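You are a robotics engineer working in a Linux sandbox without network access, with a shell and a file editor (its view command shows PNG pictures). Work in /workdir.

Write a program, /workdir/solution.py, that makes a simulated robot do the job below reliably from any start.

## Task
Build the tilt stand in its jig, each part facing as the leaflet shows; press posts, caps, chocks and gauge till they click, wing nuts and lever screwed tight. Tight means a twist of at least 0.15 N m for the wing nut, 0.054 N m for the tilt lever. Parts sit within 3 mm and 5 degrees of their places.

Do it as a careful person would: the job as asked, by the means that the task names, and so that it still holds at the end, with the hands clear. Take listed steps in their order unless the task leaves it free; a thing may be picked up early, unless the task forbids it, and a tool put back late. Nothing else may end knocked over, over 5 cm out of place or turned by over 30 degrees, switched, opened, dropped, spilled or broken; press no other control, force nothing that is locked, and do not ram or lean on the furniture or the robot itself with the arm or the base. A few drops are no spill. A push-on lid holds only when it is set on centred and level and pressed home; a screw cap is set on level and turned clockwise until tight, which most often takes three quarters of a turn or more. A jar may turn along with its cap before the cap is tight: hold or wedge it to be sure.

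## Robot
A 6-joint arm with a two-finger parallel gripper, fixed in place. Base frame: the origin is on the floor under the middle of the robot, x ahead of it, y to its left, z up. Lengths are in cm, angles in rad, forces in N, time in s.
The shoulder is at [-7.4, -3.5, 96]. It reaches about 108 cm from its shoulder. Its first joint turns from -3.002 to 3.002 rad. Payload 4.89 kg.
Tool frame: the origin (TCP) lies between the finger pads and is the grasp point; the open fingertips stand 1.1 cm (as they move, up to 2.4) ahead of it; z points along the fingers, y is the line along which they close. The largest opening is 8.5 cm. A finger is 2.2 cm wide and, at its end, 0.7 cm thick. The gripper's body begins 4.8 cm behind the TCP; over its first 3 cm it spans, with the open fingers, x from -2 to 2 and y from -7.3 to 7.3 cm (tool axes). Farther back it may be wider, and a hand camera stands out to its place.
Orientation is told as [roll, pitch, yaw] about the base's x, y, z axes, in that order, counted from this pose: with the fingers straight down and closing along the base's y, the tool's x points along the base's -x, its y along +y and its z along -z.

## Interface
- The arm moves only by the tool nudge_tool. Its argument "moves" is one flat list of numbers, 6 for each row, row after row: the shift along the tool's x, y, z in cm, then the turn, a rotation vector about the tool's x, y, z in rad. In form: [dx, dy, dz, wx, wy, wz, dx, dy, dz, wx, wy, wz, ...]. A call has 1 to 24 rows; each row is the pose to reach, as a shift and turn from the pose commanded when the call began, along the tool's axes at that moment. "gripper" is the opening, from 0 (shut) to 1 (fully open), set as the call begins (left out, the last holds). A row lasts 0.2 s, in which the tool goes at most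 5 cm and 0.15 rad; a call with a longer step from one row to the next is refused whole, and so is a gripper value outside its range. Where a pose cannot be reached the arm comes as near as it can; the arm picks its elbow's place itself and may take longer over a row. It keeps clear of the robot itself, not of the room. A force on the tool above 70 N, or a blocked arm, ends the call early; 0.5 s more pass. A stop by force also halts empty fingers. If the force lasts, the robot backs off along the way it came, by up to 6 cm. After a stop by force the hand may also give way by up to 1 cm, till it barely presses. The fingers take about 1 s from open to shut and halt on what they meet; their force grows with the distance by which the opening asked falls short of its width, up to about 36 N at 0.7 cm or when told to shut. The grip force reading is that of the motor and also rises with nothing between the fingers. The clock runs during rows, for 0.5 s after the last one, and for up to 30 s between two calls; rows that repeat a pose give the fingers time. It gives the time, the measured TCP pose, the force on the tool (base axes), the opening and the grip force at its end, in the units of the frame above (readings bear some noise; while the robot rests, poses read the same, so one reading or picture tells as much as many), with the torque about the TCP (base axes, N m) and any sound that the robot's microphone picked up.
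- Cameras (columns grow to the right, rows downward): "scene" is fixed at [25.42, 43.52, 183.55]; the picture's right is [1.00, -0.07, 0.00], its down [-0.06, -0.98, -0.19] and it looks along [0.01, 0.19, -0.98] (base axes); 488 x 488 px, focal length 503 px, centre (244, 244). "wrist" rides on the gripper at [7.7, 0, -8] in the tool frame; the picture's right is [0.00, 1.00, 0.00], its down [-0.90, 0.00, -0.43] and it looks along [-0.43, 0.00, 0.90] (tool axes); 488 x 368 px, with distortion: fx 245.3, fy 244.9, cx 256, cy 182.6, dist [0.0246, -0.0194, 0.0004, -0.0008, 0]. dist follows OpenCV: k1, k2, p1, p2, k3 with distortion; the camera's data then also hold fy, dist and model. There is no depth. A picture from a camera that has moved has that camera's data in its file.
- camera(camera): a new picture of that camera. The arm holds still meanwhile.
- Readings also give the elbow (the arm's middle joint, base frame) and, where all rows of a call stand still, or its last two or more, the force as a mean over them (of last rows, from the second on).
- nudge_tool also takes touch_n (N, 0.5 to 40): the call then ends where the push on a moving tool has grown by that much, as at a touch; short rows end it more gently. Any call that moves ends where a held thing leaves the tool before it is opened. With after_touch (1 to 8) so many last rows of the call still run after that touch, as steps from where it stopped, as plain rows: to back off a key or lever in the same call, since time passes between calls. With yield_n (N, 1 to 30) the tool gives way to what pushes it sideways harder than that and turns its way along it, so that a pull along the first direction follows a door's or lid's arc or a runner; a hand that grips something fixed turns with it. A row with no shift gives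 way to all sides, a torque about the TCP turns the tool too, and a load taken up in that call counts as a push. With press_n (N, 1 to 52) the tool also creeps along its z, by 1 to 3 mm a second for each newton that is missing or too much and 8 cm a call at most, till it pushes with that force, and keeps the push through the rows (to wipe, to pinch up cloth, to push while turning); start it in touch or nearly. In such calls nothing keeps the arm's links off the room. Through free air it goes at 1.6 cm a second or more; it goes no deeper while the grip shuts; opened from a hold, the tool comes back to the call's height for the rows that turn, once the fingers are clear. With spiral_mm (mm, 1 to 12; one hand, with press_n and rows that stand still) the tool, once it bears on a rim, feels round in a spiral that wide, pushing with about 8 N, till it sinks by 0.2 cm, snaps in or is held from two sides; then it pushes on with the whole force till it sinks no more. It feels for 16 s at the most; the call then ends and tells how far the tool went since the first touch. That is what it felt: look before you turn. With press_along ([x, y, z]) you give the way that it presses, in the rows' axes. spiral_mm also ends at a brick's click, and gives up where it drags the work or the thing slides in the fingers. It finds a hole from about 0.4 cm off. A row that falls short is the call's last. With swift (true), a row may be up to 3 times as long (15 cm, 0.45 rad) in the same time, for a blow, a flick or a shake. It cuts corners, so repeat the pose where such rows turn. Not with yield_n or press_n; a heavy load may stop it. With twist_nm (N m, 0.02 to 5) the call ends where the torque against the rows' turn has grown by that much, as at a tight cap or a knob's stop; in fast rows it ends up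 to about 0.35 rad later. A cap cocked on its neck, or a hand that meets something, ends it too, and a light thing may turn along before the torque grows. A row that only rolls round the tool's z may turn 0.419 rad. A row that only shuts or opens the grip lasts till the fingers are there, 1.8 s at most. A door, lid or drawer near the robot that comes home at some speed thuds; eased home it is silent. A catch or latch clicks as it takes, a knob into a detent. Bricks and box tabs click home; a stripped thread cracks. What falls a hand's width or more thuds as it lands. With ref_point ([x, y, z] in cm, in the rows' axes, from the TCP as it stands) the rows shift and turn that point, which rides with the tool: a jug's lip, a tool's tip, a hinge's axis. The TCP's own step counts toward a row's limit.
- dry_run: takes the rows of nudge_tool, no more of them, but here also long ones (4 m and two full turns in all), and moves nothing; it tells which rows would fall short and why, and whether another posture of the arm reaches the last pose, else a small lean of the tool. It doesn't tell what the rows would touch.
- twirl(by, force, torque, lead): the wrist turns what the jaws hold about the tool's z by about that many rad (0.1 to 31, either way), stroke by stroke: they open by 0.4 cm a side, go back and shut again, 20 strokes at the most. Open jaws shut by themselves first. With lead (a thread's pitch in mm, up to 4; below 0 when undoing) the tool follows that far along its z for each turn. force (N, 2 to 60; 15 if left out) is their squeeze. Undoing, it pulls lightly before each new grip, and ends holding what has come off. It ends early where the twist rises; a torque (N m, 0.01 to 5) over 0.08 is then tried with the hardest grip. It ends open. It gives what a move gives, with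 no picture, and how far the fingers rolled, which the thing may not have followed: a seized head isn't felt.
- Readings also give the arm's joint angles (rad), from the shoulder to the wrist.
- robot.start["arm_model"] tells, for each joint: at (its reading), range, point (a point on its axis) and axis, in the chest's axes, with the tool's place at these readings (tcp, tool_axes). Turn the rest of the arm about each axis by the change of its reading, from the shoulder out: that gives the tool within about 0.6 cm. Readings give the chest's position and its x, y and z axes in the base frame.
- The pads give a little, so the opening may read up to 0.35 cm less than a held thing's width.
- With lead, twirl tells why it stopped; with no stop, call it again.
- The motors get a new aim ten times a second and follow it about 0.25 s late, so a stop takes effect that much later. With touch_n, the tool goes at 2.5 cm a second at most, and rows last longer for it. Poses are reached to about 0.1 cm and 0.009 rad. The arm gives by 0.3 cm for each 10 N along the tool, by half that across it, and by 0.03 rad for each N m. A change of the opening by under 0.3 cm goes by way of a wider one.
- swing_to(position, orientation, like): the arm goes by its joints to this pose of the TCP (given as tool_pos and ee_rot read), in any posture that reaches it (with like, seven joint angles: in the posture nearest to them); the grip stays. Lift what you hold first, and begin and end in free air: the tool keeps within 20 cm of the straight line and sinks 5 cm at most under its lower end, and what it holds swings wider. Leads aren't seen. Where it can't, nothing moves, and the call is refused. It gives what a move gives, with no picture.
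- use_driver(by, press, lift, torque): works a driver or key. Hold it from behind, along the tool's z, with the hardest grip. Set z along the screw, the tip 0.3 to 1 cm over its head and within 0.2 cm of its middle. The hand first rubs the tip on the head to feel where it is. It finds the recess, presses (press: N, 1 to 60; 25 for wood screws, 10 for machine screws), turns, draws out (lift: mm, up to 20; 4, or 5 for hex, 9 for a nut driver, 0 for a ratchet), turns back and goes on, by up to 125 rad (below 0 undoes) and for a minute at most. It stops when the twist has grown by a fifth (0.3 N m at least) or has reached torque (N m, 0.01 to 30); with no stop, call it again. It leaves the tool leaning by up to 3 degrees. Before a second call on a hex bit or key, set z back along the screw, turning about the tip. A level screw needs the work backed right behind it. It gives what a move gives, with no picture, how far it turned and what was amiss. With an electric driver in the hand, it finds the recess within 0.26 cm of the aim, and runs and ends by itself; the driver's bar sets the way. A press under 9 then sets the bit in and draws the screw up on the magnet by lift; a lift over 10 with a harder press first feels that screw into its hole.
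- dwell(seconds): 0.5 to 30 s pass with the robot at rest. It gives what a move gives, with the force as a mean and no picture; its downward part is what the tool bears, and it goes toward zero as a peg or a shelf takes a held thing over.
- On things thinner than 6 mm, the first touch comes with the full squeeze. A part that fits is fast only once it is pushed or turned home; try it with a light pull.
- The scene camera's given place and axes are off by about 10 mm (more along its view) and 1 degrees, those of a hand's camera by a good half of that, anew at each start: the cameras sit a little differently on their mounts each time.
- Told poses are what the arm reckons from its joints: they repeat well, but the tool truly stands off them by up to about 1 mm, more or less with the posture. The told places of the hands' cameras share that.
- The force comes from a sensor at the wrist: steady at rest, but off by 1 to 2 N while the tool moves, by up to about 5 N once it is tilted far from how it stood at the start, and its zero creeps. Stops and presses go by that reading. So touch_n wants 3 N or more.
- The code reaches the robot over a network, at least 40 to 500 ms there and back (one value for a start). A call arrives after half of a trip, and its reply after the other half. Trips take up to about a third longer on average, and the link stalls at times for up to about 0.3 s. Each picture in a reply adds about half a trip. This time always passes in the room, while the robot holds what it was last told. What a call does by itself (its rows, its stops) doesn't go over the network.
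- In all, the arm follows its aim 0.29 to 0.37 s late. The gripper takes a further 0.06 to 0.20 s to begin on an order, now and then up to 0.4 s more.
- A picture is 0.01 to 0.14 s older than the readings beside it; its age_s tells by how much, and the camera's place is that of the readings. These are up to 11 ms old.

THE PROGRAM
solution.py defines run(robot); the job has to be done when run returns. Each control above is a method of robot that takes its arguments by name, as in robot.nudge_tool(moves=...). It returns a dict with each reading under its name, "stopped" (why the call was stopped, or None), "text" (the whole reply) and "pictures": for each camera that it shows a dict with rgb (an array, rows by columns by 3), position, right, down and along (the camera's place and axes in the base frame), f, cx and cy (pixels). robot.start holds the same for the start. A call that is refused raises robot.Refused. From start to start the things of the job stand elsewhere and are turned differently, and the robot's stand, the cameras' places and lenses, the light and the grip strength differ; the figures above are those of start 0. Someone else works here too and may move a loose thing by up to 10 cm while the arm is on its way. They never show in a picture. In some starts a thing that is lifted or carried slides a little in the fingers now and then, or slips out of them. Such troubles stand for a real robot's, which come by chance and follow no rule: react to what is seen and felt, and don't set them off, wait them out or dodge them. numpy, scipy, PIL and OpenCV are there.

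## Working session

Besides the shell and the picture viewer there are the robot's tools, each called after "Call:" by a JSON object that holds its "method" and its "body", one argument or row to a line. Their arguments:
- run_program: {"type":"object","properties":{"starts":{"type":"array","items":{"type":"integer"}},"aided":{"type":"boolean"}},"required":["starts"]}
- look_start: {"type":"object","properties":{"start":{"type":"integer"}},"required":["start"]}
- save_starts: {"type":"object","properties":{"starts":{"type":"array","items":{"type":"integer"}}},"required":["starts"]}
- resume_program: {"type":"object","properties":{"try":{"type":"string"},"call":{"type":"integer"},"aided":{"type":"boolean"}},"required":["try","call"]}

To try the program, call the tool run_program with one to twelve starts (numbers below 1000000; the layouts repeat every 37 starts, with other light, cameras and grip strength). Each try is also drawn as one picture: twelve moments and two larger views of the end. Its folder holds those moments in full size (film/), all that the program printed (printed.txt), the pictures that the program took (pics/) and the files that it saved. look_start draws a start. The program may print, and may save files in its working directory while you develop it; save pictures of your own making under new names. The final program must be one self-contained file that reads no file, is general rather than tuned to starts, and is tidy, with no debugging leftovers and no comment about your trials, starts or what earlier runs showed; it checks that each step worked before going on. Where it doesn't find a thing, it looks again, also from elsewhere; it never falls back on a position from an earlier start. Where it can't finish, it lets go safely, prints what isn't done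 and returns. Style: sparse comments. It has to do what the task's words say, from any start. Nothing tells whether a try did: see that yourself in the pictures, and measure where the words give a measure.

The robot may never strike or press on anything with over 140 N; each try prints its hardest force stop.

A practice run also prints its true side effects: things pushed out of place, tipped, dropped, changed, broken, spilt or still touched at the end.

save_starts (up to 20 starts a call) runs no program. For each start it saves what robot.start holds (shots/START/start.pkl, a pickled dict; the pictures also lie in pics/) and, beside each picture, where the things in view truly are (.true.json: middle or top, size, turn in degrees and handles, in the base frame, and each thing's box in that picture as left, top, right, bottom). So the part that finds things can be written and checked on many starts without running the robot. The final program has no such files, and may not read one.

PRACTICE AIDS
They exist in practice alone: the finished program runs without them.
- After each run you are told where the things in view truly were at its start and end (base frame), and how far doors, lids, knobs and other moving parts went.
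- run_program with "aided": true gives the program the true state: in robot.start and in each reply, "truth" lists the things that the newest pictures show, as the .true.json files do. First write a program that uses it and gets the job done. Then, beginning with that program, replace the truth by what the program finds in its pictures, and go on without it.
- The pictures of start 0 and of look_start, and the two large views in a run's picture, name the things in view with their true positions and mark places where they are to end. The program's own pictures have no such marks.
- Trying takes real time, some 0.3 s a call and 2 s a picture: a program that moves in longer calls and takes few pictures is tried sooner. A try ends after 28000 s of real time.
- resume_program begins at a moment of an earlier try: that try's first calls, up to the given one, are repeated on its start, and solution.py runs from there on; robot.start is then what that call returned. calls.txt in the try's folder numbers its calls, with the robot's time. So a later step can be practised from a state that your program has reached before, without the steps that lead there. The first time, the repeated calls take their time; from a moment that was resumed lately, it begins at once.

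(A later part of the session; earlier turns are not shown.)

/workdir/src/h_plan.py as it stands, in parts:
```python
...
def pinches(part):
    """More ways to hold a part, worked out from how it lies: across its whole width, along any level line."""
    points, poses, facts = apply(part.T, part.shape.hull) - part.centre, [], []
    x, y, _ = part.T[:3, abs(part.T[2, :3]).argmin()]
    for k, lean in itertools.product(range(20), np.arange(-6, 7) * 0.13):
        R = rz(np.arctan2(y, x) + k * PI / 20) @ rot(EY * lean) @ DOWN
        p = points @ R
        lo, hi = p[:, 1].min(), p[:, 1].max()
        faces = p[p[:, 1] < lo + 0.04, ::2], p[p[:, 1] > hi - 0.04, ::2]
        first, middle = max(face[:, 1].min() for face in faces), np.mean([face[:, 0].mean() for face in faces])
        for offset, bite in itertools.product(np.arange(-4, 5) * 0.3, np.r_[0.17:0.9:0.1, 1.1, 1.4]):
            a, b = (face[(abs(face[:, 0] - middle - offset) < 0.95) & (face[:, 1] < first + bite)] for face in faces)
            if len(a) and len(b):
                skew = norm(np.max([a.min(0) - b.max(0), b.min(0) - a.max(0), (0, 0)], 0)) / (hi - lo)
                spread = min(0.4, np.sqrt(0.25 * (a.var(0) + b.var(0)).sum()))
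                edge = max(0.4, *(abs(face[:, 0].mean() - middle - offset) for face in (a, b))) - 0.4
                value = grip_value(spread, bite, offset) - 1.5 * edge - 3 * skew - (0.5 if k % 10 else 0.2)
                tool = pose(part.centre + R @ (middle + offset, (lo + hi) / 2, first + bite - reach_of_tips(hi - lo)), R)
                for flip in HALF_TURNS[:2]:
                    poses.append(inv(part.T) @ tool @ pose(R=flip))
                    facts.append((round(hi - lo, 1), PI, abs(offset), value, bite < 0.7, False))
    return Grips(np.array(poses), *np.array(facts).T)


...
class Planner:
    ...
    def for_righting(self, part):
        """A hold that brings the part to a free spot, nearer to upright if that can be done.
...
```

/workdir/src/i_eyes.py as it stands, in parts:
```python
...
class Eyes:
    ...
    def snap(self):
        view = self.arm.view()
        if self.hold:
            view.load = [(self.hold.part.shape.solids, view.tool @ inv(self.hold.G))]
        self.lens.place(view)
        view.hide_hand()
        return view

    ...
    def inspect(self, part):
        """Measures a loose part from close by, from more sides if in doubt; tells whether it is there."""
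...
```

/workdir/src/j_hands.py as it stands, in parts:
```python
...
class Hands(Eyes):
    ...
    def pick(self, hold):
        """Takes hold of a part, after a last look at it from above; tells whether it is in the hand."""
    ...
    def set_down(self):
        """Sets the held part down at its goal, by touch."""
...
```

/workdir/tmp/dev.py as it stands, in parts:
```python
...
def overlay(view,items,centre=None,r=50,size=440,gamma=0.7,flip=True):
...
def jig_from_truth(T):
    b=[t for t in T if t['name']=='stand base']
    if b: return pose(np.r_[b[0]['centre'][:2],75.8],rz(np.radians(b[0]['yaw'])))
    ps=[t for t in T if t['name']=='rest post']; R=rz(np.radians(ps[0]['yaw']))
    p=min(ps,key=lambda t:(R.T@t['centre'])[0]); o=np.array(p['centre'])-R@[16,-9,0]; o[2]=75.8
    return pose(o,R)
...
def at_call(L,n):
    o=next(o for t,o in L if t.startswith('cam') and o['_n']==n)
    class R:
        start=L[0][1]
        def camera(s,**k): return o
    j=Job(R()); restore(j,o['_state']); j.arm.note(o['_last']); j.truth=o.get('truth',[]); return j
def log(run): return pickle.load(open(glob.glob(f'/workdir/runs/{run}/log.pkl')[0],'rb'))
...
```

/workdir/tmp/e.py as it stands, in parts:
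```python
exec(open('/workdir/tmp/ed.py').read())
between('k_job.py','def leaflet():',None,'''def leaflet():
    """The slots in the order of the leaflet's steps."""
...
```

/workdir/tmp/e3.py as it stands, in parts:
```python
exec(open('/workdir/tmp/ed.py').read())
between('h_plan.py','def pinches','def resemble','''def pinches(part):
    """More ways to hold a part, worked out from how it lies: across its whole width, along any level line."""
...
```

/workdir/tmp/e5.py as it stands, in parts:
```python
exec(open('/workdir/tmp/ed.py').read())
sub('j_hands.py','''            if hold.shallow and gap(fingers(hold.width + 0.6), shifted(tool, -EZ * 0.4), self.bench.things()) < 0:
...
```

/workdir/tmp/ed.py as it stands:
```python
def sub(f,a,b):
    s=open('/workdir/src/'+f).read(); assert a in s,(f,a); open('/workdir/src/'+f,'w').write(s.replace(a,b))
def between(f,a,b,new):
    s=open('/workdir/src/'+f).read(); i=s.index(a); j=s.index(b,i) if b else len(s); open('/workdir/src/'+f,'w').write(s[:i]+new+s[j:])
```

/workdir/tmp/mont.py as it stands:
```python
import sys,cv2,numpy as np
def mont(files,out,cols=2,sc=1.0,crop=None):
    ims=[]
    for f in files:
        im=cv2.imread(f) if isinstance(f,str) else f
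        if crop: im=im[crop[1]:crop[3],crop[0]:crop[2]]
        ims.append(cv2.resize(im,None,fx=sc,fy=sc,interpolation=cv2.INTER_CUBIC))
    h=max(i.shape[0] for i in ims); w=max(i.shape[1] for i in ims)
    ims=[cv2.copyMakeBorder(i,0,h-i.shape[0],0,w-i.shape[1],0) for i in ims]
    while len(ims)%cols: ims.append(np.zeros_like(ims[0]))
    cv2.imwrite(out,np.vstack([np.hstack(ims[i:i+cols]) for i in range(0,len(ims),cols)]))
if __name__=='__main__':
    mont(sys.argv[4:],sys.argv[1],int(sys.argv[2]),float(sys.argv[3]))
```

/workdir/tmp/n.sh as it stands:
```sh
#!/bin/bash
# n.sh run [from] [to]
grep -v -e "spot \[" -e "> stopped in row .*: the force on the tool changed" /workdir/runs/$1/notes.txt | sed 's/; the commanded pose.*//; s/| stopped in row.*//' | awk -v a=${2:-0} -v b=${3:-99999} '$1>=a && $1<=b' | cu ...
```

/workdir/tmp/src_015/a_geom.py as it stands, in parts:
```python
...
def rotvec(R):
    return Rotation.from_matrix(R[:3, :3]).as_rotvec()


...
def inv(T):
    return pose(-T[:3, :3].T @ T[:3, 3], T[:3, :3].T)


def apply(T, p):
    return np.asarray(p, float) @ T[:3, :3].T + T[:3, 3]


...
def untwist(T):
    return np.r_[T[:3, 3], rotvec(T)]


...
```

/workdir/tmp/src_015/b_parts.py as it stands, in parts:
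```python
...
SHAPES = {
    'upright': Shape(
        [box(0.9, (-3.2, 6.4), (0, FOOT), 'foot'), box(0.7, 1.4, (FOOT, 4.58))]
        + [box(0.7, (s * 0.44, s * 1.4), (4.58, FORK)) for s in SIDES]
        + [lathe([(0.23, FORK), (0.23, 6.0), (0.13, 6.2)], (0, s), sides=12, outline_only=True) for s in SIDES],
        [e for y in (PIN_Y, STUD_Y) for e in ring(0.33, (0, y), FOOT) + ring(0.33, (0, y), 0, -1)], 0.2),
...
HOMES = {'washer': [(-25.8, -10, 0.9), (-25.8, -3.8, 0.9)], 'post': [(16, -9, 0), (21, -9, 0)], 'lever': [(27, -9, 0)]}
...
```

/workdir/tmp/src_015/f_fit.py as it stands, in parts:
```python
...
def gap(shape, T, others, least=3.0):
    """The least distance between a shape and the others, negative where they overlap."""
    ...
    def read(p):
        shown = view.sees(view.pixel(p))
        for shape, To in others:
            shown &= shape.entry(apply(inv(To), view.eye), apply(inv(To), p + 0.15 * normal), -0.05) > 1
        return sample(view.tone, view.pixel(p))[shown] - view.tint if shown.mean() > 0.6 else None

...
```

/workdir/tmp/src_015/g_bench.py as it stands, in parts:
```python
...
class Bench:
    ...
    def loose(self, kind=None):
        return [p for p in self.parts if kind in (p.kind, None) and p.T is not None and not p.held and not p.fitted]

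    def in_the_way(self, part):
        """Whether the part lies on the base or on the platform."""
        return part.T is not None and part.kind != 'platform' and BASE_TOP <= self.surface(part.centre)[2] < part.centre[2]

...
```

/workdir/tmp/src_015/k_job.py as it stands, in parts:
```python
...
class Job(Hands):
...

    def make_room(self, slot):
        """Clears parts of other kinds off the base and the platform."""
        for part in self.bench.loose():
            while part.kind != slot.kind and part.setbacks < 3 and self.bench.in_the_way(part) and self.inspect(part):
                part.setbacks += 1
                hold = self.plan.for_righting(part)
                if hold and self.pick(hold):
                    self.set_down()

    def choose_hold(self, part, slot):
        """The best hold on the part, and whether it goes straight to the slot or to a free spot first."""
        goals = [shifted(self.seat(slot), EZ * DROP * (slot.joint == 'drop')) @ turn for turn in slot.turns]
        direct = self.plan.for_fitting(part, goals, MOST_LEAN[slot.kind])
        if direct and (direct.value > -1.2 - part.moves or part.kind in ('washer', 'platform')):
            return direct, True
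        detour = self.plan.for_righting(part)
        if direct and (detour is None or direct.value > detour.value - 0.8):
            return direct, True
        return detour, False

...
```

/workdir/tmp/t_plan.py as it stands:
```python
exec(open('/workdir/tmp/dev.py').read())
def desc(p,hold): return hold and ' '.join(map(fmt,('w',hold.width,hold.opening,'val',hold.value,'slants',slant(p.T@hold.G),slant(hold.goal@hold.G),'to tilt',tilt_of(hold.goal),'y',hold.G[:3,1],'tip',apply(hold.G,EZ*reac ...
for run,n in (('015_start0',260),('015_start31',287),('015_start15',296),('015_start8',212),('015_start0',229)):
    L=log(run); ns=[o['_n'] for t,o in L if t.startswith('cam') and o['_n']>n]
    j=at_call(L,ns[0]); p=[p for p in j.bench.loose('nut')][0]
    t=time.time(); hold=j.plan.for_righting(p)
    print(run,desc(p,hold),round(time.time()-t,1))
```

Call:
{"method": "run_program", "body": {
  "starts": [1,2,3,5,7,9,11,12],
  "aided": true
}}

```text
start 1: the program ran to its end; ended at 267 s after 146 calls; force stops 0; side effects: none; picture: runs/017_start1/film.png
truly, at the start (base frame, cm): bearing upright middle [64.8, 40.5, 78.9], turned 26.0 degrees; thick washer middle [52.8, 41.2, 76.8], turned -45.0 degrees; bearing upright middle [50.0, 54.8, 78.1], turned -94.0 degrees; thick washer middle [57.2, 45.6, 76.8], turned -45.0 degrees; tilt platform middle [99.5, 21.3, 78.0], turned -45.0 degrees; wing nut middle [60.5, 48.2, 76.7], turned 171.0 degrees; rest post middle [83.1, 12.4, 78.5], turned -45.0 degrees; wing nut middle [53.8, 60.6, 74.9], turned -92.0 degrees; rest post middle [86.6, 8.8, 78.5], turned -45.0 degrees; bearing cap middle [42.3, 47.7, 74.7], turned -82.0 degrees; wheel chock middle [70.9, 43.6, 76.6], turned 140.0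 degrees; bearing cap middle [72.0, 56.3, 76.5], turned 142.0 degrees; wheel chock middle [88.5, 36.5, 76.6], turned 9.0 degrees; angle gauge middle [68.8, 48.2, 77.3], turned 7.0 degrees; tilt lever middle [87.7, 14.1, 79.2], turned 91.0 degrees
truly, at the end (base frame, cm): bearing upright middle [64.8, 40.5, 78.9], turned 26.0 degrees; thick washer middle [52.8, 41.2, 76.8], turned -45.0 degrees; bearing upright middle [50.0, 54.8, 78.1], turned -93.0 degrees; thick washer middle [57.2, 45.6, 76.8], turned -45.0 degrees; tilt platform middle [99.5, 21.3, 78.0], turned -45.0 degrees; wing nut middle [58.5, 35.6, 76.7], turned 52.0 degrees; rest post middle [83.1, 12.4, 78.5], turned -45.0 degrees; wing nut middle [53.8, 60.6, 74.9], turned -92.0 degrees; rest post middle [86.6, 8.8, 78.5], turned -45.0 degrees; bearing cap middle [42.3, 47.7, 74.7], turned -82.0 degrees; wheel chock middle [70.9, 43.6, 76.6], turned 140.0 degrees; bearing cap middle [72.0, 56.3, 76.5], turned 142.0 degrees; wheel chock middle [88.5, 36.5, 76.6], turned 9.0 degrees; angle gauge middle [68.8, 48.2, 77.3], turned 7.0 degrees; tilt lever middle [87.7, 14.1, 79.2], turned 91.0 degrees; stand base middle [78.1, 30.1, 77.3], turned -45.0 degrees
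37 t78 STATE 0
61 t121 no hold 1
87 t168 TRIAL 2 True 3.15 -4.326 1.055
93 t177 STATE 0
140 t258 TRIAL 3 True 3.11 -4.222 0.907
146 t267 STATE 0

start 2: the program ran to its end; ended at 287 s after 174 calls; force stops 0; side effects: none; picture: runs/017_start2/film.png
truly, at the start (base frame, cm): bearing upright middle [54.5, 21.4, 78.9], turned 93.0 degrees; thick washer middle [45.8, 34.2, 76.8], turned -45.0 degrees; bearing upright middle [40.4, 30.3, 77.1], turned 46.0 degrees; thick washer middle [50.1, 38.5, 76.8], turned -45.0 degrees; tilt platform middle [92.4, 14.2, 78.0], turned -45.0 degrees; wing nut middle [58.6, 54.2, 76.7], turned 68.0 degrees; rest post middle [76.0, 5.3, 78.5], turned -45.0 degrees; wing nut middle [51.5, 30.5, 76.7], turned 18.0 degrees; rest post middle [79.5, 1.8, 78.5], turned -45.0 degrees; bearing cap middle [49.8, 49.1, 76.5], turned 107.0 degrees; wheel chock middle [53.7, 55.9, 75.8], turned 13.0 degrees; bearing cap middle [63.3, 53.7, 76.5], turned 140.0 degrees; wheel chock middle [40.5, 43.3, 74.8], turned 173.0 degrees; angle gauge middle [42.5, 49.0, 75.5], turned 7.0 degrees; tilt lever middle [92.1, -2.7, 79.2], turned -27.0 degrees; stand base middle [71.1, 23.0, 77.3], turned -45.0 degrees
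truly, at the end (base frame, cm): bearing upright middle [54.5, 21.4, 78.9], turned 93.0 degrees; thick washer middle [45.8, 34.2, 76.8], turned -45.0 degrees; bearing upright middle [40.4, 30.3, 77.1], turned 46.0 degrees; thick washer middle [50.1, 38.5, 76.8], turned -45.0 degrees; tilt platform middle [92.4, 14.2, 78.0], turned -45.0 degrees; wing nut middle [58.6, 54.2, 76.7], turned 68.0 degrees; rest post middle [76.0, 5.3, 78.5], turned -45.0 degrees; wing nut middle [53.2, 30.1, 76.7], turned 90.0 degrees; rest post middle [79.6, 1.8, 78.5], turned -45.0 degrees; bearing cap middle [49.8, 49.1, 76.5], turned 107.0 degrees; wheel chock middle [53.7, 55.9, 75.8], turned 12.0 degrees; bearing cap middle [63.3, 53.7, 76.5], turned 140.0 degrees; wheel chock middle [40.5, 43.3, 74.8], turned 173.0 degrees; angle gauge middle [42.5, 49.0, 75.5], turned 7.0 degrees; tilt lever middle [92.1, -2.7, 79.2], turned -27.0 degrees; stand base middle [71.1, 23.0, 77.3], turned -45.0 degrees
37 t65 STATE 0
87 t154 TRIAL 2 True 3.16 -4.231 1.047
93 t163 STATE 0
139 t230 LOST nut 2.72 [-17.979 -7.33 3.054]
145 t238 TRIAL 3 False 4.45 -5.374 0.262
168 t279 TRIAL 0 True 3.16 -4.702 1.045
174 t287 STATE 0

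start 3: the program ran to its end; ended at 304 s after 178 calls; force stops 0; side effects: none; picture: runs/017_start3/film.png
truly, at the start (base frame, cm): bearing upright middle [56.6, 30.5, 78.9], turned -45.0 degrees; thick washer middle [45.8, 34.2, 76.8], turned -45.0 degrees; bearing upright middle [47.8, 29.6, 78.9], turned 156.0 degrees; thick washer middle [50.1, 38.5, 76.8], turned -45.0 degrees; tilt platform middle [92.4, 14.2, 78.0], turned -45.0 degrees; wing nut middle [69.2, 40.3, 76.7], turned -30.0 degrees; rest post middle [76.0, 5.3, 78.5], turned -45.0 degrees; wing nut middle [35.9, 35.5, 74.9], turned -169.0 degrees; rest post middle [79.5, 1.8, 78.5], turned -45.0 degrees; bearing cap middle [61.7, 42.2, 76.5], turned -64.0 degrees; wheel chock middle [84.4, 29.8, 76.6], turned 139.0 degrees; bearing cap middle [59.8, 15.3, 76.5], turned -67.0 degrees; wheel chock middle [36.5, 42.4, 74.8], turned -102.0 degrees; angle gauge middle [56.9, 56.8, 77.3], turned 27.0 degrees; tilt lever middle [81.5, 7.9, 79.2], turned 130.0 degrees
truly, at the end (base frame, cm): bearing upright middle [56.6, 30.5, 78.9], turned -45.0 degrees; thick washer middle [45.8, 34.2, 76.8], turned -45.0 degrees; bearing upright middle [47.8, 29.6, 78.9], turned 156.0 degrees; thick washer middle [50.1, 38.5, 76.8], turned -45.0 degrees; tilt platform middle [92.4, 14.2, 78.0], turned -45.0 degrees; wing nut middle [69.2, 40.3, 76.7], turned -30.0 degrees; rest post middle [76.0, 5.3, 78.5], turned -45.0 degrees; wing nut middle [51.3, 45.3, 76.7], turned 54.0 degrees; rest post middle [79.6, 1.8, 78.5], turned -45.0 degrees; bearing cap middle [61.7, 42.2, 76.5], turned -64.0 degrees; wheel chock middle [84.4, 29.8, 76.6], turned 139.0 degrees; bearing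 cap middle [59.8, 15.3, 76.5], turned -67.0 degrees; wheel chock middle [36.5, 42.4, 74.8], turned -102.0 degrees; angle gauge middle [56.9, 56.8, 77.3], turned 27.0 degrees; tilt lever middle [81.5, 7.9, 79.2], turned 130.0 degrees; stand base middle [71.1, 23.0, 77.3], turned -45.0 degrees
37 t71 STATE 0
86 t151 pick failed [-0.177 0.242 -0.569 0.003 -0.001 -0] [0.997 0.488 -0.74]
87 t153 TRIAL 3 False 4.39 -4.398 0.923
114 t195 TRIAL 0 True 3.16 -4.251 1.052
120 t204 STATE 0
142 t242 no hold 1
172 t295 TRIAL 2 True 3.16 -4.304 1.052
178 t304 STATE 0

start 5: the program ran to its end; ended at 301 s after 162 calls; force stops 0; side effects: none; picture: runs/017_start5/film.png
truly, at the start (base frame, cm): bearing upright middle [45.4, 57.8, 77.1], turned -14.0 degrees; thick washer middle [45.8, 41.2, 76.8], turned -45.0 degrees; bearing upright middle [52.6, 31.6, 78.9], turned -115.0 degrees; thick washer middle [50.1, 45.6, 76.8], turned -45.0 degrees; tilt platform middle [92.4, 21.3, 78.0], turned -45.0 degrees; wing nut middle [56.0, 64.1, 74.9], turned 53.0 degrees; rest post middle [76.0, 12.4, 78.5], turned -45.0 degrees; wing nut middle [76.3, 40.7, 76.7], turned -171.0 degrees; rest post middle [79.5, 8.8, 78.5], turned -45.0 degrees; bearing cap middle [43.0, 45.1, 76.5], turned -170.0 degrees; wheel chock middle [64.7, 61.0, 76.6], turned -164.0 degrees; bearing cap middle [67.3, 64.5, 74.7], turned -152.0 degrees; wheel chock middle [52.8, 40.7, 76.6], turned -86.0 degrees; angle gauge middle [69.7, 55.6, 77.3], turned -40.0 degrees; tilt lever middle [82.3, 14.7, 79.2], turned -135.0 degrees; stand base middle [71.1, 30.1, 77.3], turned -45.0 degrees
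truly, at the end (base frame, cm): bearing upright middle [45.4, 57.8, 77.1], turned -14.0 degrees; thick washer middle [45.8, 41.2, 76.8], turned -45.0 degrees; bearing upright middle [52.6, 31.6, 78.9], turned -115.0 degrees; thick washer middle [50.1, 45.6, 76.8], turned -45.0 degrees; tilt platform middle [92.4, 21.3, 78.0], turned -45.0 degrees; wing nut middle [56.0, 64.1, 74.9], turned 53.0 degrees; rest post middle [76.0, 12.4, 78.5], turned -45.0 degrees; wing nut middle [64.2, 48.3, 76.7], turned 71.0 degrees; rest post middle [79.6, 8.8, 78.5], turned -45.0 degrees; bearing cap middle [43.0, 45.1, 76.5], turned -170.0 degrees; wheel chock middle [64.7, 61.0, 76.6], turned -164.0 degrees; bearing cap middle [67.3, 64.5, 74.7], turned -152.0 degrees; wheel chock middle [52.8, 40.7, 76.6], turned -86.0 degrees; angle gauge middle [69.7, 55.7, 77.3], turned -40.0 degrees; tilt lever middle [82.3, 14.7, 79.2], turned -135.0 degrees; blue project board middle [72.8, 31.8, 75.8], turned -45.0 degrees
37 t72 STATE 0
72 t141 pick failed [-0.077 -0.071 -0.632 0.013 -0.004 0.002] [-0.134 -0.219 0.68]
74 t144 TRIAL 1 False 4.4 -4.425 0.925
102 t198 TRIAL 2 True 3.15 -4.445 1.062
108 t207 STATE 0
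156 t292 TRIAL 3 True 3.11 -4.418 0.897
162 t301 STATE 0

start 7: the program ran to its end; ended at 366 s after 219 calls; force stops 0; side effects: none; picture: runs/017_start7/film.png
truly, at the start (base frame, cm): bearing upright middle [44.8, 50.1, 78.9], turned -106.0 degrees; thick washer middle [42.2, 37.7, 76.8], turned -45.0 degrees; bearing upright middle [48.6, 32.5, 78.9], turned 64.0 degrees; thick washer middle [46.6, 42.1, 76.8], turned -45.0 degrees; tilt platform middle [88.9, 17.7, 78.0], turned -45.0 degrees; wing nut middle [53.5, 37.3, 76.7], turned 146.0 degrees; rest post middle [72.5, 8.8, 78.5], turned -45.0 degrees; wing nut middle [74.3, 34.6, 76.7], turned 91.0 degrees; rest post middle [76.0, 5.3, 78.5], turned -45.0 degrees; bearing cap middle [39.1, 31.3, 74.7], turned 38.0 degrees; wheel chock middle [46.5, 58.3, 74.8], turned 21.0 degrees; bearing cap middle [35.6, 50.4, 74.7], turned 149.0 degrees; wheel chock middle [80.4, 32.7, 76.6], turned -7.0 degrees; angle gauge middle [55.1, 59.6, 77.3], turned 82.0 degrees; tilt lever middle [58.8, 15.1, 77.4], turned -2.0 degrees; stand base middle [67.5, 26.5, 77.3], turned -45.0 degrees
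truly, at the end (base frame, cm): bearing upright middle [44.8, 50.1, 78.9], turned -106.0 degrees; thick washer middle [42.2, 37.7, 76.8], turned -45.0 degrees; bearing upright middle [48.6, 32.5, 78.9], turned 64.0 degrees; thick washer middle [46.6, 42.1, 76.8], turned -45.0 degrees; tilt platform middle [88.9, 17.7, 78.0], turned -45.0 degrees; wing nut middle [54.0, 37.8, 76.7], turned 86.0 degrees; rest post middle [72.5, 8.8, 78.5], turned -45.0 degrees; wing nut middle [74.3, 34.6, 76.7], turned 91.0 degrees; rest post middle [76.0, 5.3, 78.5], turned -45.0 degrees; bearing cap middle [39.1, 31.3, 74.7], turned 38.0 degrees; wheel chock middle [80.4, 32.7, 76.6], turned -7.0 degrees; angle gauge middle [55.1, 59.6, 77.3], turned 82.0 degrees; tilt lever middle [58.8, 15.1, 77.4], turned -2.0 degrees; stand base middle [67.5, 26.5, 77.3], turned -45.0 degrees; blue project board middle [69.3, 28.3, 75.8], turned -45.0 degrees; tilt stand leaflet middle [85.1, 51.7, 87.3], turned -45.0 degrees
37 t68 STATE 0
84 t147 TRIAL 3 True 3.12 -4.763 0.924
90 t156 STATE 0
142 t242 TRIAL 0 True 3.12 -4.528 1.042
148 t252 STATE 0
184 t306 no hold 1
213 t357 TRIAL 2 True 3.17 -5.771 1.051
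219 t366 STATE 0

start 9: the program ran to its end; ended at 173 s after 107 calls; force stops 0; side effects: none; picture: runs/017_start9/film.png
truly, at the start (base frame, cm): bearing upright middle [66.6, 20.2, 77.1], turned -126.0 degrees; thick washer middle [49.3, 44.8, 76.8], turned -45.0 degrees; bearing upright middle [56.3, 33.1, 78.9], turned -156.0 degrees; thick washer middle [53.7, 49.1, 76.8], turned -45.0 degrees; tilt platform middle [96.0, 24.8, 78.0], turned -45.0 degrees; wing nut middle [53.0, 40.7, 76.7], turned -46.0 degrees; rest post middle [79.5, 15.9, 78.5], turned -45.0 degrees; wing nut middle [44.8, 46.5, 76.7], turned 18.0 degrees; rest post middle [83.1, 12.4, 78.5], turned -45.0 degrees; bearing cap middle [48.4, 53.5, 76.5], turned 50.0 degrees; wheel chock middle [71.9, 66.6, 74.8], turned 41.0 degrees; bearing cap middle [65.5, 64.7, 76.5], turned -138.0 degrees; wheel chock middle [78.9, 46.2, 76.6], turned 158.0 degrees; angle gauge middle [63.2, 43.3, 77.3], turned -168.0 degrees; tilt lever middle [95.5, 4.9, 77.4], turned -68.0 degrees
truly, at the end (base frame, cm): bearing upright middle [66.6, 20.2, 77.1], turned -126.0 degrees; thick washer middle [49.3, 44.8, 76.8], turned -45.0 degrees; bearing upright middle [56.3, 33.1, 78.9], turned -156.0 degrees; thick washer middle [53.7, 49.1, 76.8], turned -45.0 degrees; tilt platform middle [96.0, 24.8, 78.0], turned -45.0 degrees; wing nut middle [53.0, 40.7, 76.7], turned -46.0 degrees; rest post middle [79.5, 15.9, 78.5], turned -45.0 degrees; wing nut middle [54.9, 56.2, 76.9], turned 30.0 degrees; rest post middle [83.1, 12.4, 78.5], turned -45.0 degrees; bearing cap middle [48.4, 53.5, 76.5], turned 51.0 degrees; wheel chock middle [71.9, 66.6, 74.8], turned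 41.0 degrees; bearing cap middle [65.5, 64.7, 76.5], turned -138.0 degrees; wheel chock middle [78.9, 46.2, 76.6], turned 158.0 degrees; angle gauge middle [63.2, 43.3, 77.3], turned -168.0 degrees; tilt lever middle [95.5, 4.9, 77.4], turned -68.0 degrees; stand base middle [74.6, 33.6, 77.3], turned -45.0 degrees
37 t68 STATE 0
51 t91 STATE 0
94 t155 pick failed [0.105 -0.041 0.069 0.002 -0.001 -0.006] [-1.796 -0.779 0.3]
95 t157 TRIAL 1 False 4.4 -4.097 0.888
107 t173 STATE 0.781
107 t173 no lay

start 11: the program ran to its end; ended at 264 s after 155 calls; force stops 0; side effects: none; picture: runs/017_start11/film.png
truly, at the start (base frame, cm): bearing upright middle [33.2, 50.7, 77.1], turned -84.0 degrees; thick washer middle [8.2, 56.5, 76.8], turned 0.0 degrees; bearing upright middle [11.7, 80.3, 78.9], turned -156.0 degrees; thick washer middle [8.2, 62.7, 76.8], turned 0.0 degrees; tilt platform middle [55.3, 75.4, 78.0], turned 0.0 degrees; wing nut middle [20.9, 53.8, 76.7], turned -78.0 degrees; rest post middle [50.0, 57.5, 78.5], turned 0.0 degrees; wing nut middle [3.3, 82.6, 76.7], turned -75.0 degrees; rest post middle [55.0, 57.5, 78.5], turned 0.0 degrees; bearing cap middle [10.8, 50.6, 74.7], turned 88.0 degrees; wheel chock middle [-2.9, 75.3, 74.8], turned -92.0 degrees; bearing cap middle [2.0, 55.4, 76.5], turned -139.0 degrees; wheel chock middle [27.5, 56.5, 76.6], turned 97.0 degrees; angle gauge middle [22.1, 79.3, 77.3], turned -165.0 degrees; tilt lever middle [58.9, 63.2, 79.2], turned 164.0 degrees; stand base middle [34.0, 66.5, 77.3], turned 0.0 degrees
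truly, at the end (base frame, cm): bearing upright middle [33.2, 50.7, 77.1], turned -84.0 degrees; thick washer middle [8.2, 56.5, 76.8], turned 0.0 degrees; bearing upright middle [11.7, 80.3, 78.9], turned -156.0 degrees; thick washer middle [8.2, 62.7, 76.8], turned 0.0 degrees; tilt platform middle [55.3, 75.4, 78.0], turned 0.0 degrees; wing nut middle [16.7, 61.3, 76.9], turned 118.0 degrees; rest post middle [50.0, 57.5, 78.5], turned 0.0 degrees; wing nut middle [3.3, 82.6, 76.7], turned -75.0 degrees; rest post middle [55.0, 57.5, 78.5], turned 0.0 degrees; bearing cap middle [10.8, 50.6, 74.7], turned 88.0 degrees; wheel chock middle [-2.9, 75.3, 74.8], turned -92.0 degrees; bearing cap middle [2.0, 55.4, 76.5], turned -139.0 degrees; wheel chock middle [27.5, 56.5, 76.6], turned 97.0 degrees; angle gauge middle [22.1, 79.3, 77.3], turned -165.0 degrees; tilt lever middle [58.9, 63.2, 79.2], turned 164.0 degrees; stand base middle [34.0, 66.5, 77.3], turned 0.0 degrees
37 t71 STATE 0
64 t116 no hold 3
93 t167 TRIAL 0 True 3.16 -4.727 1.053
99 t176 STATE 0
141 t244 pick failed [-0.094 -0.265 -0.234 0.013 -0.003 0.001] [-0.389 -0.431 1]
143 t246 TRIAL 1 False 4.4 -4.214 0.898
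155 t264 STATE 0.782

start 12: the program ran to its end; ended at 305 s after 159 calls; force stops 0; side effects: none; picture: runs/017_start12/film.png
truly, at the start (base frame, cm): bearing upright middle [56.1, 54.4, 78.9], turned -49.0 degrees; thick washer middle [42.2, 44.8, 76.8], turned -45.0 degrees; bearing upright middle [37.8, 55.1, 78.4], turned -141.0 degrees; thick washer middle [46.6, 49.1, 76.8], turned -45.0 degrees; tilt platform middle [88.9, 24.8, 78.0], turned -45.0 degrees; wing nut middle [55.1, 62.7, 76.7], turned 111.0 degrees; rest post middle [72.5, 15.9, 78.5], turned -45.0 degrees; wing nut middle [73.0, 52.0, 76.7], turned -64.0 degrees; rest post middle [76.0, 12.4, 78.5], turned -45.0 degrees; bearing cap middle [54.9, 68.6, 76.5], turned 127.0 degrees; wheel chock middle [65.0, 67.0, 74.8], turned -128.0 degrees; bearing cap middle [81.7, 40.8, 76.5], turned 151.0 degrees; wheel chock middle [35.4, 48.4, 76.6], turned -149.0 degrees; angle gauge middle [46.3, 59.6, 77.3], turned -171.0 degrees; tilt lever middle [85.6, 9.3, 79.2], turned 0.0 degrees; stand base middle [67.5, 33.6, 77.3], turned -45.0 degrees
truly, at the end (base frame, cm): bearing upright middle [56.1, 54.4, 78.9], turned -49.0 degrees; thick washer middle [42.2, 44.8, 76.8], turned -45.0 degrees; bearing upright middle [37.8, 55.1, 78.4], turned -141.0 degrees; thick washer middle [46.6, 49.1, 76.8], turned -45.0 degrees; tilt platform middle [88.9, 24.8, 78.0], turned -45.0 degrees; wing nut middle [51.4, 42.3, 76.7], turned -130.0 degrees; rest post middle [72.5, 15.9, 78.5], turned -45.0 degrees; wing nut middle [73.0, 52.0, 76.7], turned -64.0 degrees; rest post middle [76.0, 12.4, 78.5], turned -45.0 degrees; bearing cap middle [54.9, 68.6, 76.5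], turned 127.0 degrees; wheel chock middle [65.0, 67.0, 74.8], turned -128.0 degrees; bearing cap middle [81.7, 40.8, 76.5], turned 151.0 degrees; wheel chock middle [35.4, 48.4, 76.6], turned -149.0 degrees; tilt lever middle [85.6, 9.3, 79.2], turned 0.0 degrees; stand base middle [67.5, 33.6, 77.3], turned -45.0 degrees; blue project board middle [69.3, 35.4, 75.8], turned -45.0 degrees
37 t76 STATE 0
86 t164 TRIAL 0 True 3.15 -4.725 1.052
92 t174 STATE 0
121 t228 no hold 1
146 t280 LOST nut 2.75 [-17.772 -5.147 2.624]
153 t296 TRIAL 2 True 3.15 -4.288 0.01
159 t304 STATE 0
```

```bash
cd /workdir && cat > tmp/e6.py <<'EOF'
exec(open('/workdir/tmp/ed.py').read())
sub('h_plan.py','- 3 * skew - (0.5 if k % 10 else 0.2)','- 3 * skew - 12 * abs(lean) * max(0, 0.7 - bite) - (0.5 if k % 10 else 0.2)')
between('k_job.py','    def make_room','    def choose_hold','''    def set_aside(self, part):
        part.setbacks += 1
        hold = self.plan.for_righting(part)
        if hold and self.pick(hold):
            self.set_down()

    def make_room(self, slot):
        """Clears parts of other kinds off the base and the platform."""
        for part in self.bench.loose():
            while part.kind != slot.kind and part.setbacks < 3 and self.bench.in_the_way(part) and self.inspect(part):
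                self.set_aside(part)

    def free(self, part):
        """Moves the nearest loose part away from one that the hand cannot get at."""
        apart = {p: gap(part.shape, part.T, [(p.shape, p.T)], 6) + p.setbacks for p in self.bench.loose()
                 if p is not part and p.kind not in ('platform', *HOMES)}
        nearest = min(apart, key=apart.get, default=None)
        if nearest and apart[nearest] < 6 and self.inspect(nearest):
            self.set_aside(nearest)

''')
sub('k_job.py','''                part.setbacks += 1
            elif not self.pick(hold):''','''                part.setbacks += 1
                self.free(part)
            elif not self.pick(hold):''')
EOF
python3 tmp/e6.py; python3 tmp/t_plan.py; export W=175; echo; tmp/n.sh 015_start16 375 425; echo; tmp/n.sh 015_start20 420 460; echo; tmp/n.sh 015_start34 355 425; echo; tmp/n.sh 015_start29 405 445
```

```text
015_start0 w 3.2 4.4 val -5.333 slants 0 1.162 to tilt 0.42 y [-0.958 -0.288 0] tip [0.153 -0.508 1.608] 1 3.9
015_start31 w 2.8 4 val -6.232 slants 0 0 to tilt 1.552 y [-0.676 -0.208 -0.707] tip [0.074 -0.577 1.349] 1 1.8
015_start15 w 1.9 3.1 val -3.596 slants 0 0 to tilt 1.579 y [-0.002 -0.008 1] tip [0.053 0.295 0.952] 0 2.2
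015_start8 w 3.2 3.9 val -3.23 slants 0 0 to tilt 0 y [0.988 -0.156 0] tip [0.094 0.594 0.468] 0 11.0
015_start0 w 3.2 4.4 val -4.65 slants 0.035 0.524 to tilt 1.571 y [-1 0 0] tip [0 -0.019 1.786] 1 2.9

379 t656 inspect platform 600 0.81 inf [26.037 4.275 2.04] 0.101
379 t656 plan True 0.57 1.77 1.77 value 0.375 slant 0.101 0 G [-0 4.905 3.564] to [0 0 5.96] 0
381 t662 last look [-0.038 0.027 0.073 0.005 -0.002 0.001] 236 305
390 t674 grip platform 0.57 0.59 0.002 0.059 [-0.325 -0.071 0.09]
392 t678    > stopped in row 8: the held thing left the tool
393 t679 LOST platform 0 [27.018 -2.024 14.144]
406 t696 inspect platform 556 0.8 inf [25.822 3.052 2.072] 0.205
406 t696 plan True 0.57 1.77 1.77 value 0.362 slant 0.205 0 G [-0 4.905 3.564] to [0 0 5.96] 0
408 t697 last look [0.018 -0.023 -0.007 0 -0.003 -0.004] 262 358
417 t709 grip platform 0.57 0.59 -0.028 -0.043 [-0.523 -0 0.11]
421 t719 feel 85 0.61 [-0.054 0.019 0.007 0.008 -0.008 -0.003]
421 t719 host [-0.018 0.007 0.013 -0 0 -0.004] 94 98

421 t811 inspect chock 145 0.77 inf [-23.226 3.032 0.872] 0
421 t811 plan True 1.6 2.8 2.8 value -0.186 slant 0 0.004 G [0 -0 2.775] to [-5.228 -1.972 6.766] 0.004
423 t814 last look [-0.023 -0.027 -0.005 0.001 0.001 0.002] 85 102
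434 t831 grip chock 1.6 1.6 0.03 0.103 [-0.198 0.905 0.3]
436 t836    > heard: thud 
437 t838 LOST chock 0 [-13.254 0.193 12.183]
450 t857 inspect chock 140 0.76 inf [-20.687 11.806 0.874] 0
450 t857 plan True 1.6 2.8 2.8 value -0.186 slant 0 0.004 G [0 -0 2.775] to [-5.228 -1.972 6.766] 0.004
452 t861 last look [-0.016 -0.055 0.012 0.002 0.001 -0] 75 102
457 t869 grip chock 1.6 1.6 0.011 0.022 [-0.516 0.983 -0.23]
460 t874 feel 44 0.65 [-0.002 -0.001 -0.025 -0.004 -0 0.006]
460 t874 host [-0.03 -0.01 0.028 -0 -0 -0.001] 232 296

359 t646 grip platform 0.57 0.61 0.096 0.015 [0.198 0.396 -0.75]
362 t653 feel 76 0.56 [0.001 0.002 -0.069 0.005 0.001 0.001]
362 t653 host [0.004 0.043 0.005 -0 -0 -0.002] 94 98
367 t661 down 0 0.875 1.1 [-0.142 -0.141 -2] [-0.035 -0.007]
369 t662 feel 131 0.76 [0.054 0.017 0.079 0.001 0.009 0.001]
369 t662 host [0.001 0.058 0.022 -0 -0 -0.002] 92 96
374 t669 down 1 0.977 1.1 [0.212 0.212 -2.6] [0.017 -0.015]
376 t670 feel 121 0.72 [0.062 -0.013 -0.014 0.001 0 -0.001]
376 t670 host [0.065 0.016 0.019 -0 -0 -0.001] 92 97
381 t677 down 2 0.86 1.1 [0.213 0.919 -1.6] [0.01 -0.005]
382 t684    > the tool went since the first touch: [0.31, 0.31, -1.22] 
382 t684 spiral 0.303 [-0.025 3.493 4.54] [0.038 0.476]
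384 t685 feel 81 0.58 [-0.071 0.021 -0.034 -0.004 0.013 -0.002]
384 t685 host [0.067 0.009 0.029 -0 -0 -0.002] 108 116
389 t694 down 3 0.517 1.1 [0.143 1.131 -1.8] [0.005 0.022]
390 t695 PUT BACK platform
392 t701 feel 80 0.56 [-0.059 -0.001 -0.381 0.005 -0.001 0]
395 t707 set down -0.19 [0.072 0.778 -2.5]
403 t717 inspect platform 501 0.75 inf [21.249 8.903 2.267] 0.002
403 t717 plan True 0.57 1.77 1.77 value 0.379 slant 0.002 0 G [-0 4.905 3.564] to [0 0 5.96] 0
405 t722 last look [-0.016 0.015 -0.06 -0.002 -0.003 0.001] 272 394
415 t735 grip platform 0.57 0.61 -0.023 0.05 [0.008 0.502 -0.81]
418 t742 feel 129 0.7 [0.065 0.077 -0.546 0.033 0.01 -0.002]
418 t742 host [0.032 -0.01 0.004 0 -0 -0.002] 93 98
423 t751 down 0 0.767 1.1 [0.072 1.202 -2.2] [0.056 -0.017]
425 t752 feel 103 0.62 [-0.022 -0.004 -0.007 0 0.01 -0]
425 t752 host [0.049 0.003 0.003 0 0 -0.002] 101 106

405 t780    > heard: snap 
405 t780 down 0 0.141 0.6 [1.838 0 -0.4] [0.009 -0.017]
408 t783 SITS right cap [0.061 -0.015 -0.046 -0 0 0.008] 63 73
414 t793 inspect chock 154 0.85 inf [0.603 16.097 0.877] 0
414 t793 plan True 1.6 2.8 2.8 value -0.186 slant 0 0.004 G [0 -0 2.775] to [-5.248 -1.927 6.788] 0.004
416 t796 last look [0.026 0.017 0.008 0.004 -0 -0.002] 81 94
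424 t808 grip chock 1.6 0 0.05 -0.009 [0.707 0.057 -1.05]
425 t810 pick failed [0.041 0.012 -0.019 -0.009 -0.005 0.003] [0.87 -0.092 -1.08]
432 t822 inspect chock 170 0.84 inf [-37.992 0.912 -0.924] 0
432 t822 plan True 1.6 2.8 2.8 value -0.186 slant 0 0.004 G [0 -0 2.775] to [-5.248 -1.927 6.788] 0.004
434 t825 last look [0.002 0.006 0.001 0.003 -0 -0.002] 72 94
443 t838 grip chock 1.6 1.6 0.056 -0.077 [0.545 -0.304 -1.05]
```

```bash
cd /workdir && export W=175; tmp/n.sh 015_start34 340 360;  tmp/n.sh 015_start34 426 445; cat > tmp/t3.py <<'EOF'
exec(open('/workdir/tmp/dev.py').read())
L=log('015_start34'); J=jig_from_truth(L[0][1]['truth']); ims=[]
cams=[o for t,o in L if t.startswith('cam') and 360<=o['_n']<=440]
for o,nx in zip(cams,cams[1:]):
    j=at_call(L,o['_n']); j2=at_call(L,nx['_n'])
    if not j.hold or not j2.hold: continue
    v=j.snap(); T=v.tool@inv(j2.hold.G)
    tr={t['name']+str(i):t for i,t in enumerate(j.truth) if 'platform' in t['name'] or 'upright' in t['name']}
    print(o['_n'],apply(T,SHAPES['platform'].centre),rotvec(T),[(k[:8],apply(inv(J),t['centre']).round(2).tolist(),t['yaw'],t.get('tilt')) for k,t in tr.items()])
    if o['_n'] in (362,376,384,418): ims.append(overlay(v,[(SHAPES['platform'],T)]+[(p.shape,p.T,[(SHAPES['platform'],T)]) for p in j.bench.parts if p.fitted],size=730))
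print(SHAPES['platform'].centre, untwist(inv(J)@j.arm.frame), [p.T[:3,3] for p in j.bench.parts[1:3]])
cv2.imwrite('tmp/a.png',np.vstack([np.hstack(ims[:2]),np.hstack(ims[2:4])]))
EOF
python3 tmp/t3.py
```

```text
341 t618 SITS right post [-0.05 0.021 -0.033 0.003 -0.001 -0.001] 36 53
347 t627 inspect platform 448 0.73 inf [21.284 8.933 2.264] 0.002
347 t627 plan True 0.57 1.77 1.77 value 0.379 slant 0.002 0 G [-0 4.905 3.564] to [0 0 5.96] 0
349 t633 last look [-0.006 -0.028 -0.058 -0.003 -0.002 0.001] 280 390
359 t646 grip platform 0.57 0.61 0.096 0.015 [0.198 0.396 -0.75]
430 t759 down 1 0.687 1.1 [0.143 1.273 -2.4] [-0.015 0.021]
432 t761 feel 99 0.61 [-0.017 0.001 0.016 -0 0.003 0.001]
432 t761 host [0.062 -0.006 0.01 -0 0 -0.002] 134 147
437 t769 down 2 -0.073 1.1 [-0.14 1.414 -1.6] [0.068 0.023]
440 t772 SITS platform [0.145 0.021 0.005 0 0.002 -0] 307 389
362 [ 0.659 -1.615  8.778] [ 0.    -0.004 -0.004] [('bearing ', [-8.75, 1.61, 4.0], -45.0, 0), ('bearing ', [8.86, 1.68, 4.0], -45.0, 0), ('tilt pla', [0.66, -1.58, 8.8], -45.0, 0)]
369 [ 0.803 -1.541  8.498] [-0.001  0.009 -0.005] [('bearing ', [-8.75, 1.61, 4.0], -45.0, 0), ('bearing ', [8.86, 1.68, 4.0], -45.0, 0), ('tilt pla', [0.73, -1.5, 8.5], -45.0, 0)]
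376 [ 0.852 -1.575  8.431] [-0.005  0.002 -0.003] [('bearing ', [-8.75, 1.61, 4.0], -45.0, 0), ('bearing ', [8.86, 1.68, 4.0], -45.0, 0), ('tilt pla', [0.8, -1.58, 8.4], -45.0, 0)]
384 [ 0.844 -1.442  8.437] [-0.154  0.021  0.005] [('bearing ', [-8.75, 1.61, 4.0], -45.0, 0), ('bearing ', [8.79, 1.61, 4.0], -45.0, 0), ('tilt pla', [0.8, -1.43, 8.4], -45.0, 9)]
418 [ 0.891 -1.582  8.259] [ 0.028  0.012 -0.001] [('bearing ', [-8.75, 1.61, 4.0], -45.0, 0), ('bearing ', [8.79, 1.61, 4.0], -45.0, 0), ('tilt pla', [0.8, -1.58, 8.2], -45.0, 3)]
425 [ 0.807 -1.681  8.384] [ 0.003  0.013 -0.001] [('bearing ', [-8.75, 1.61, 4.0], -45.0, 0), ('bearing ', [8.79, 1.61, 4.0], -45.0, 0), ('tilt pla', [0.73, -1.65, 8.4], -45.0, 1)]
[ 0.8   -1.6    0.775] [-0.055 -0.008  0.036 -0.    -0.     0.001] [array([-8.806,  0.119,  0.967]), array([8.83 , 0.136, 0.986])]
```

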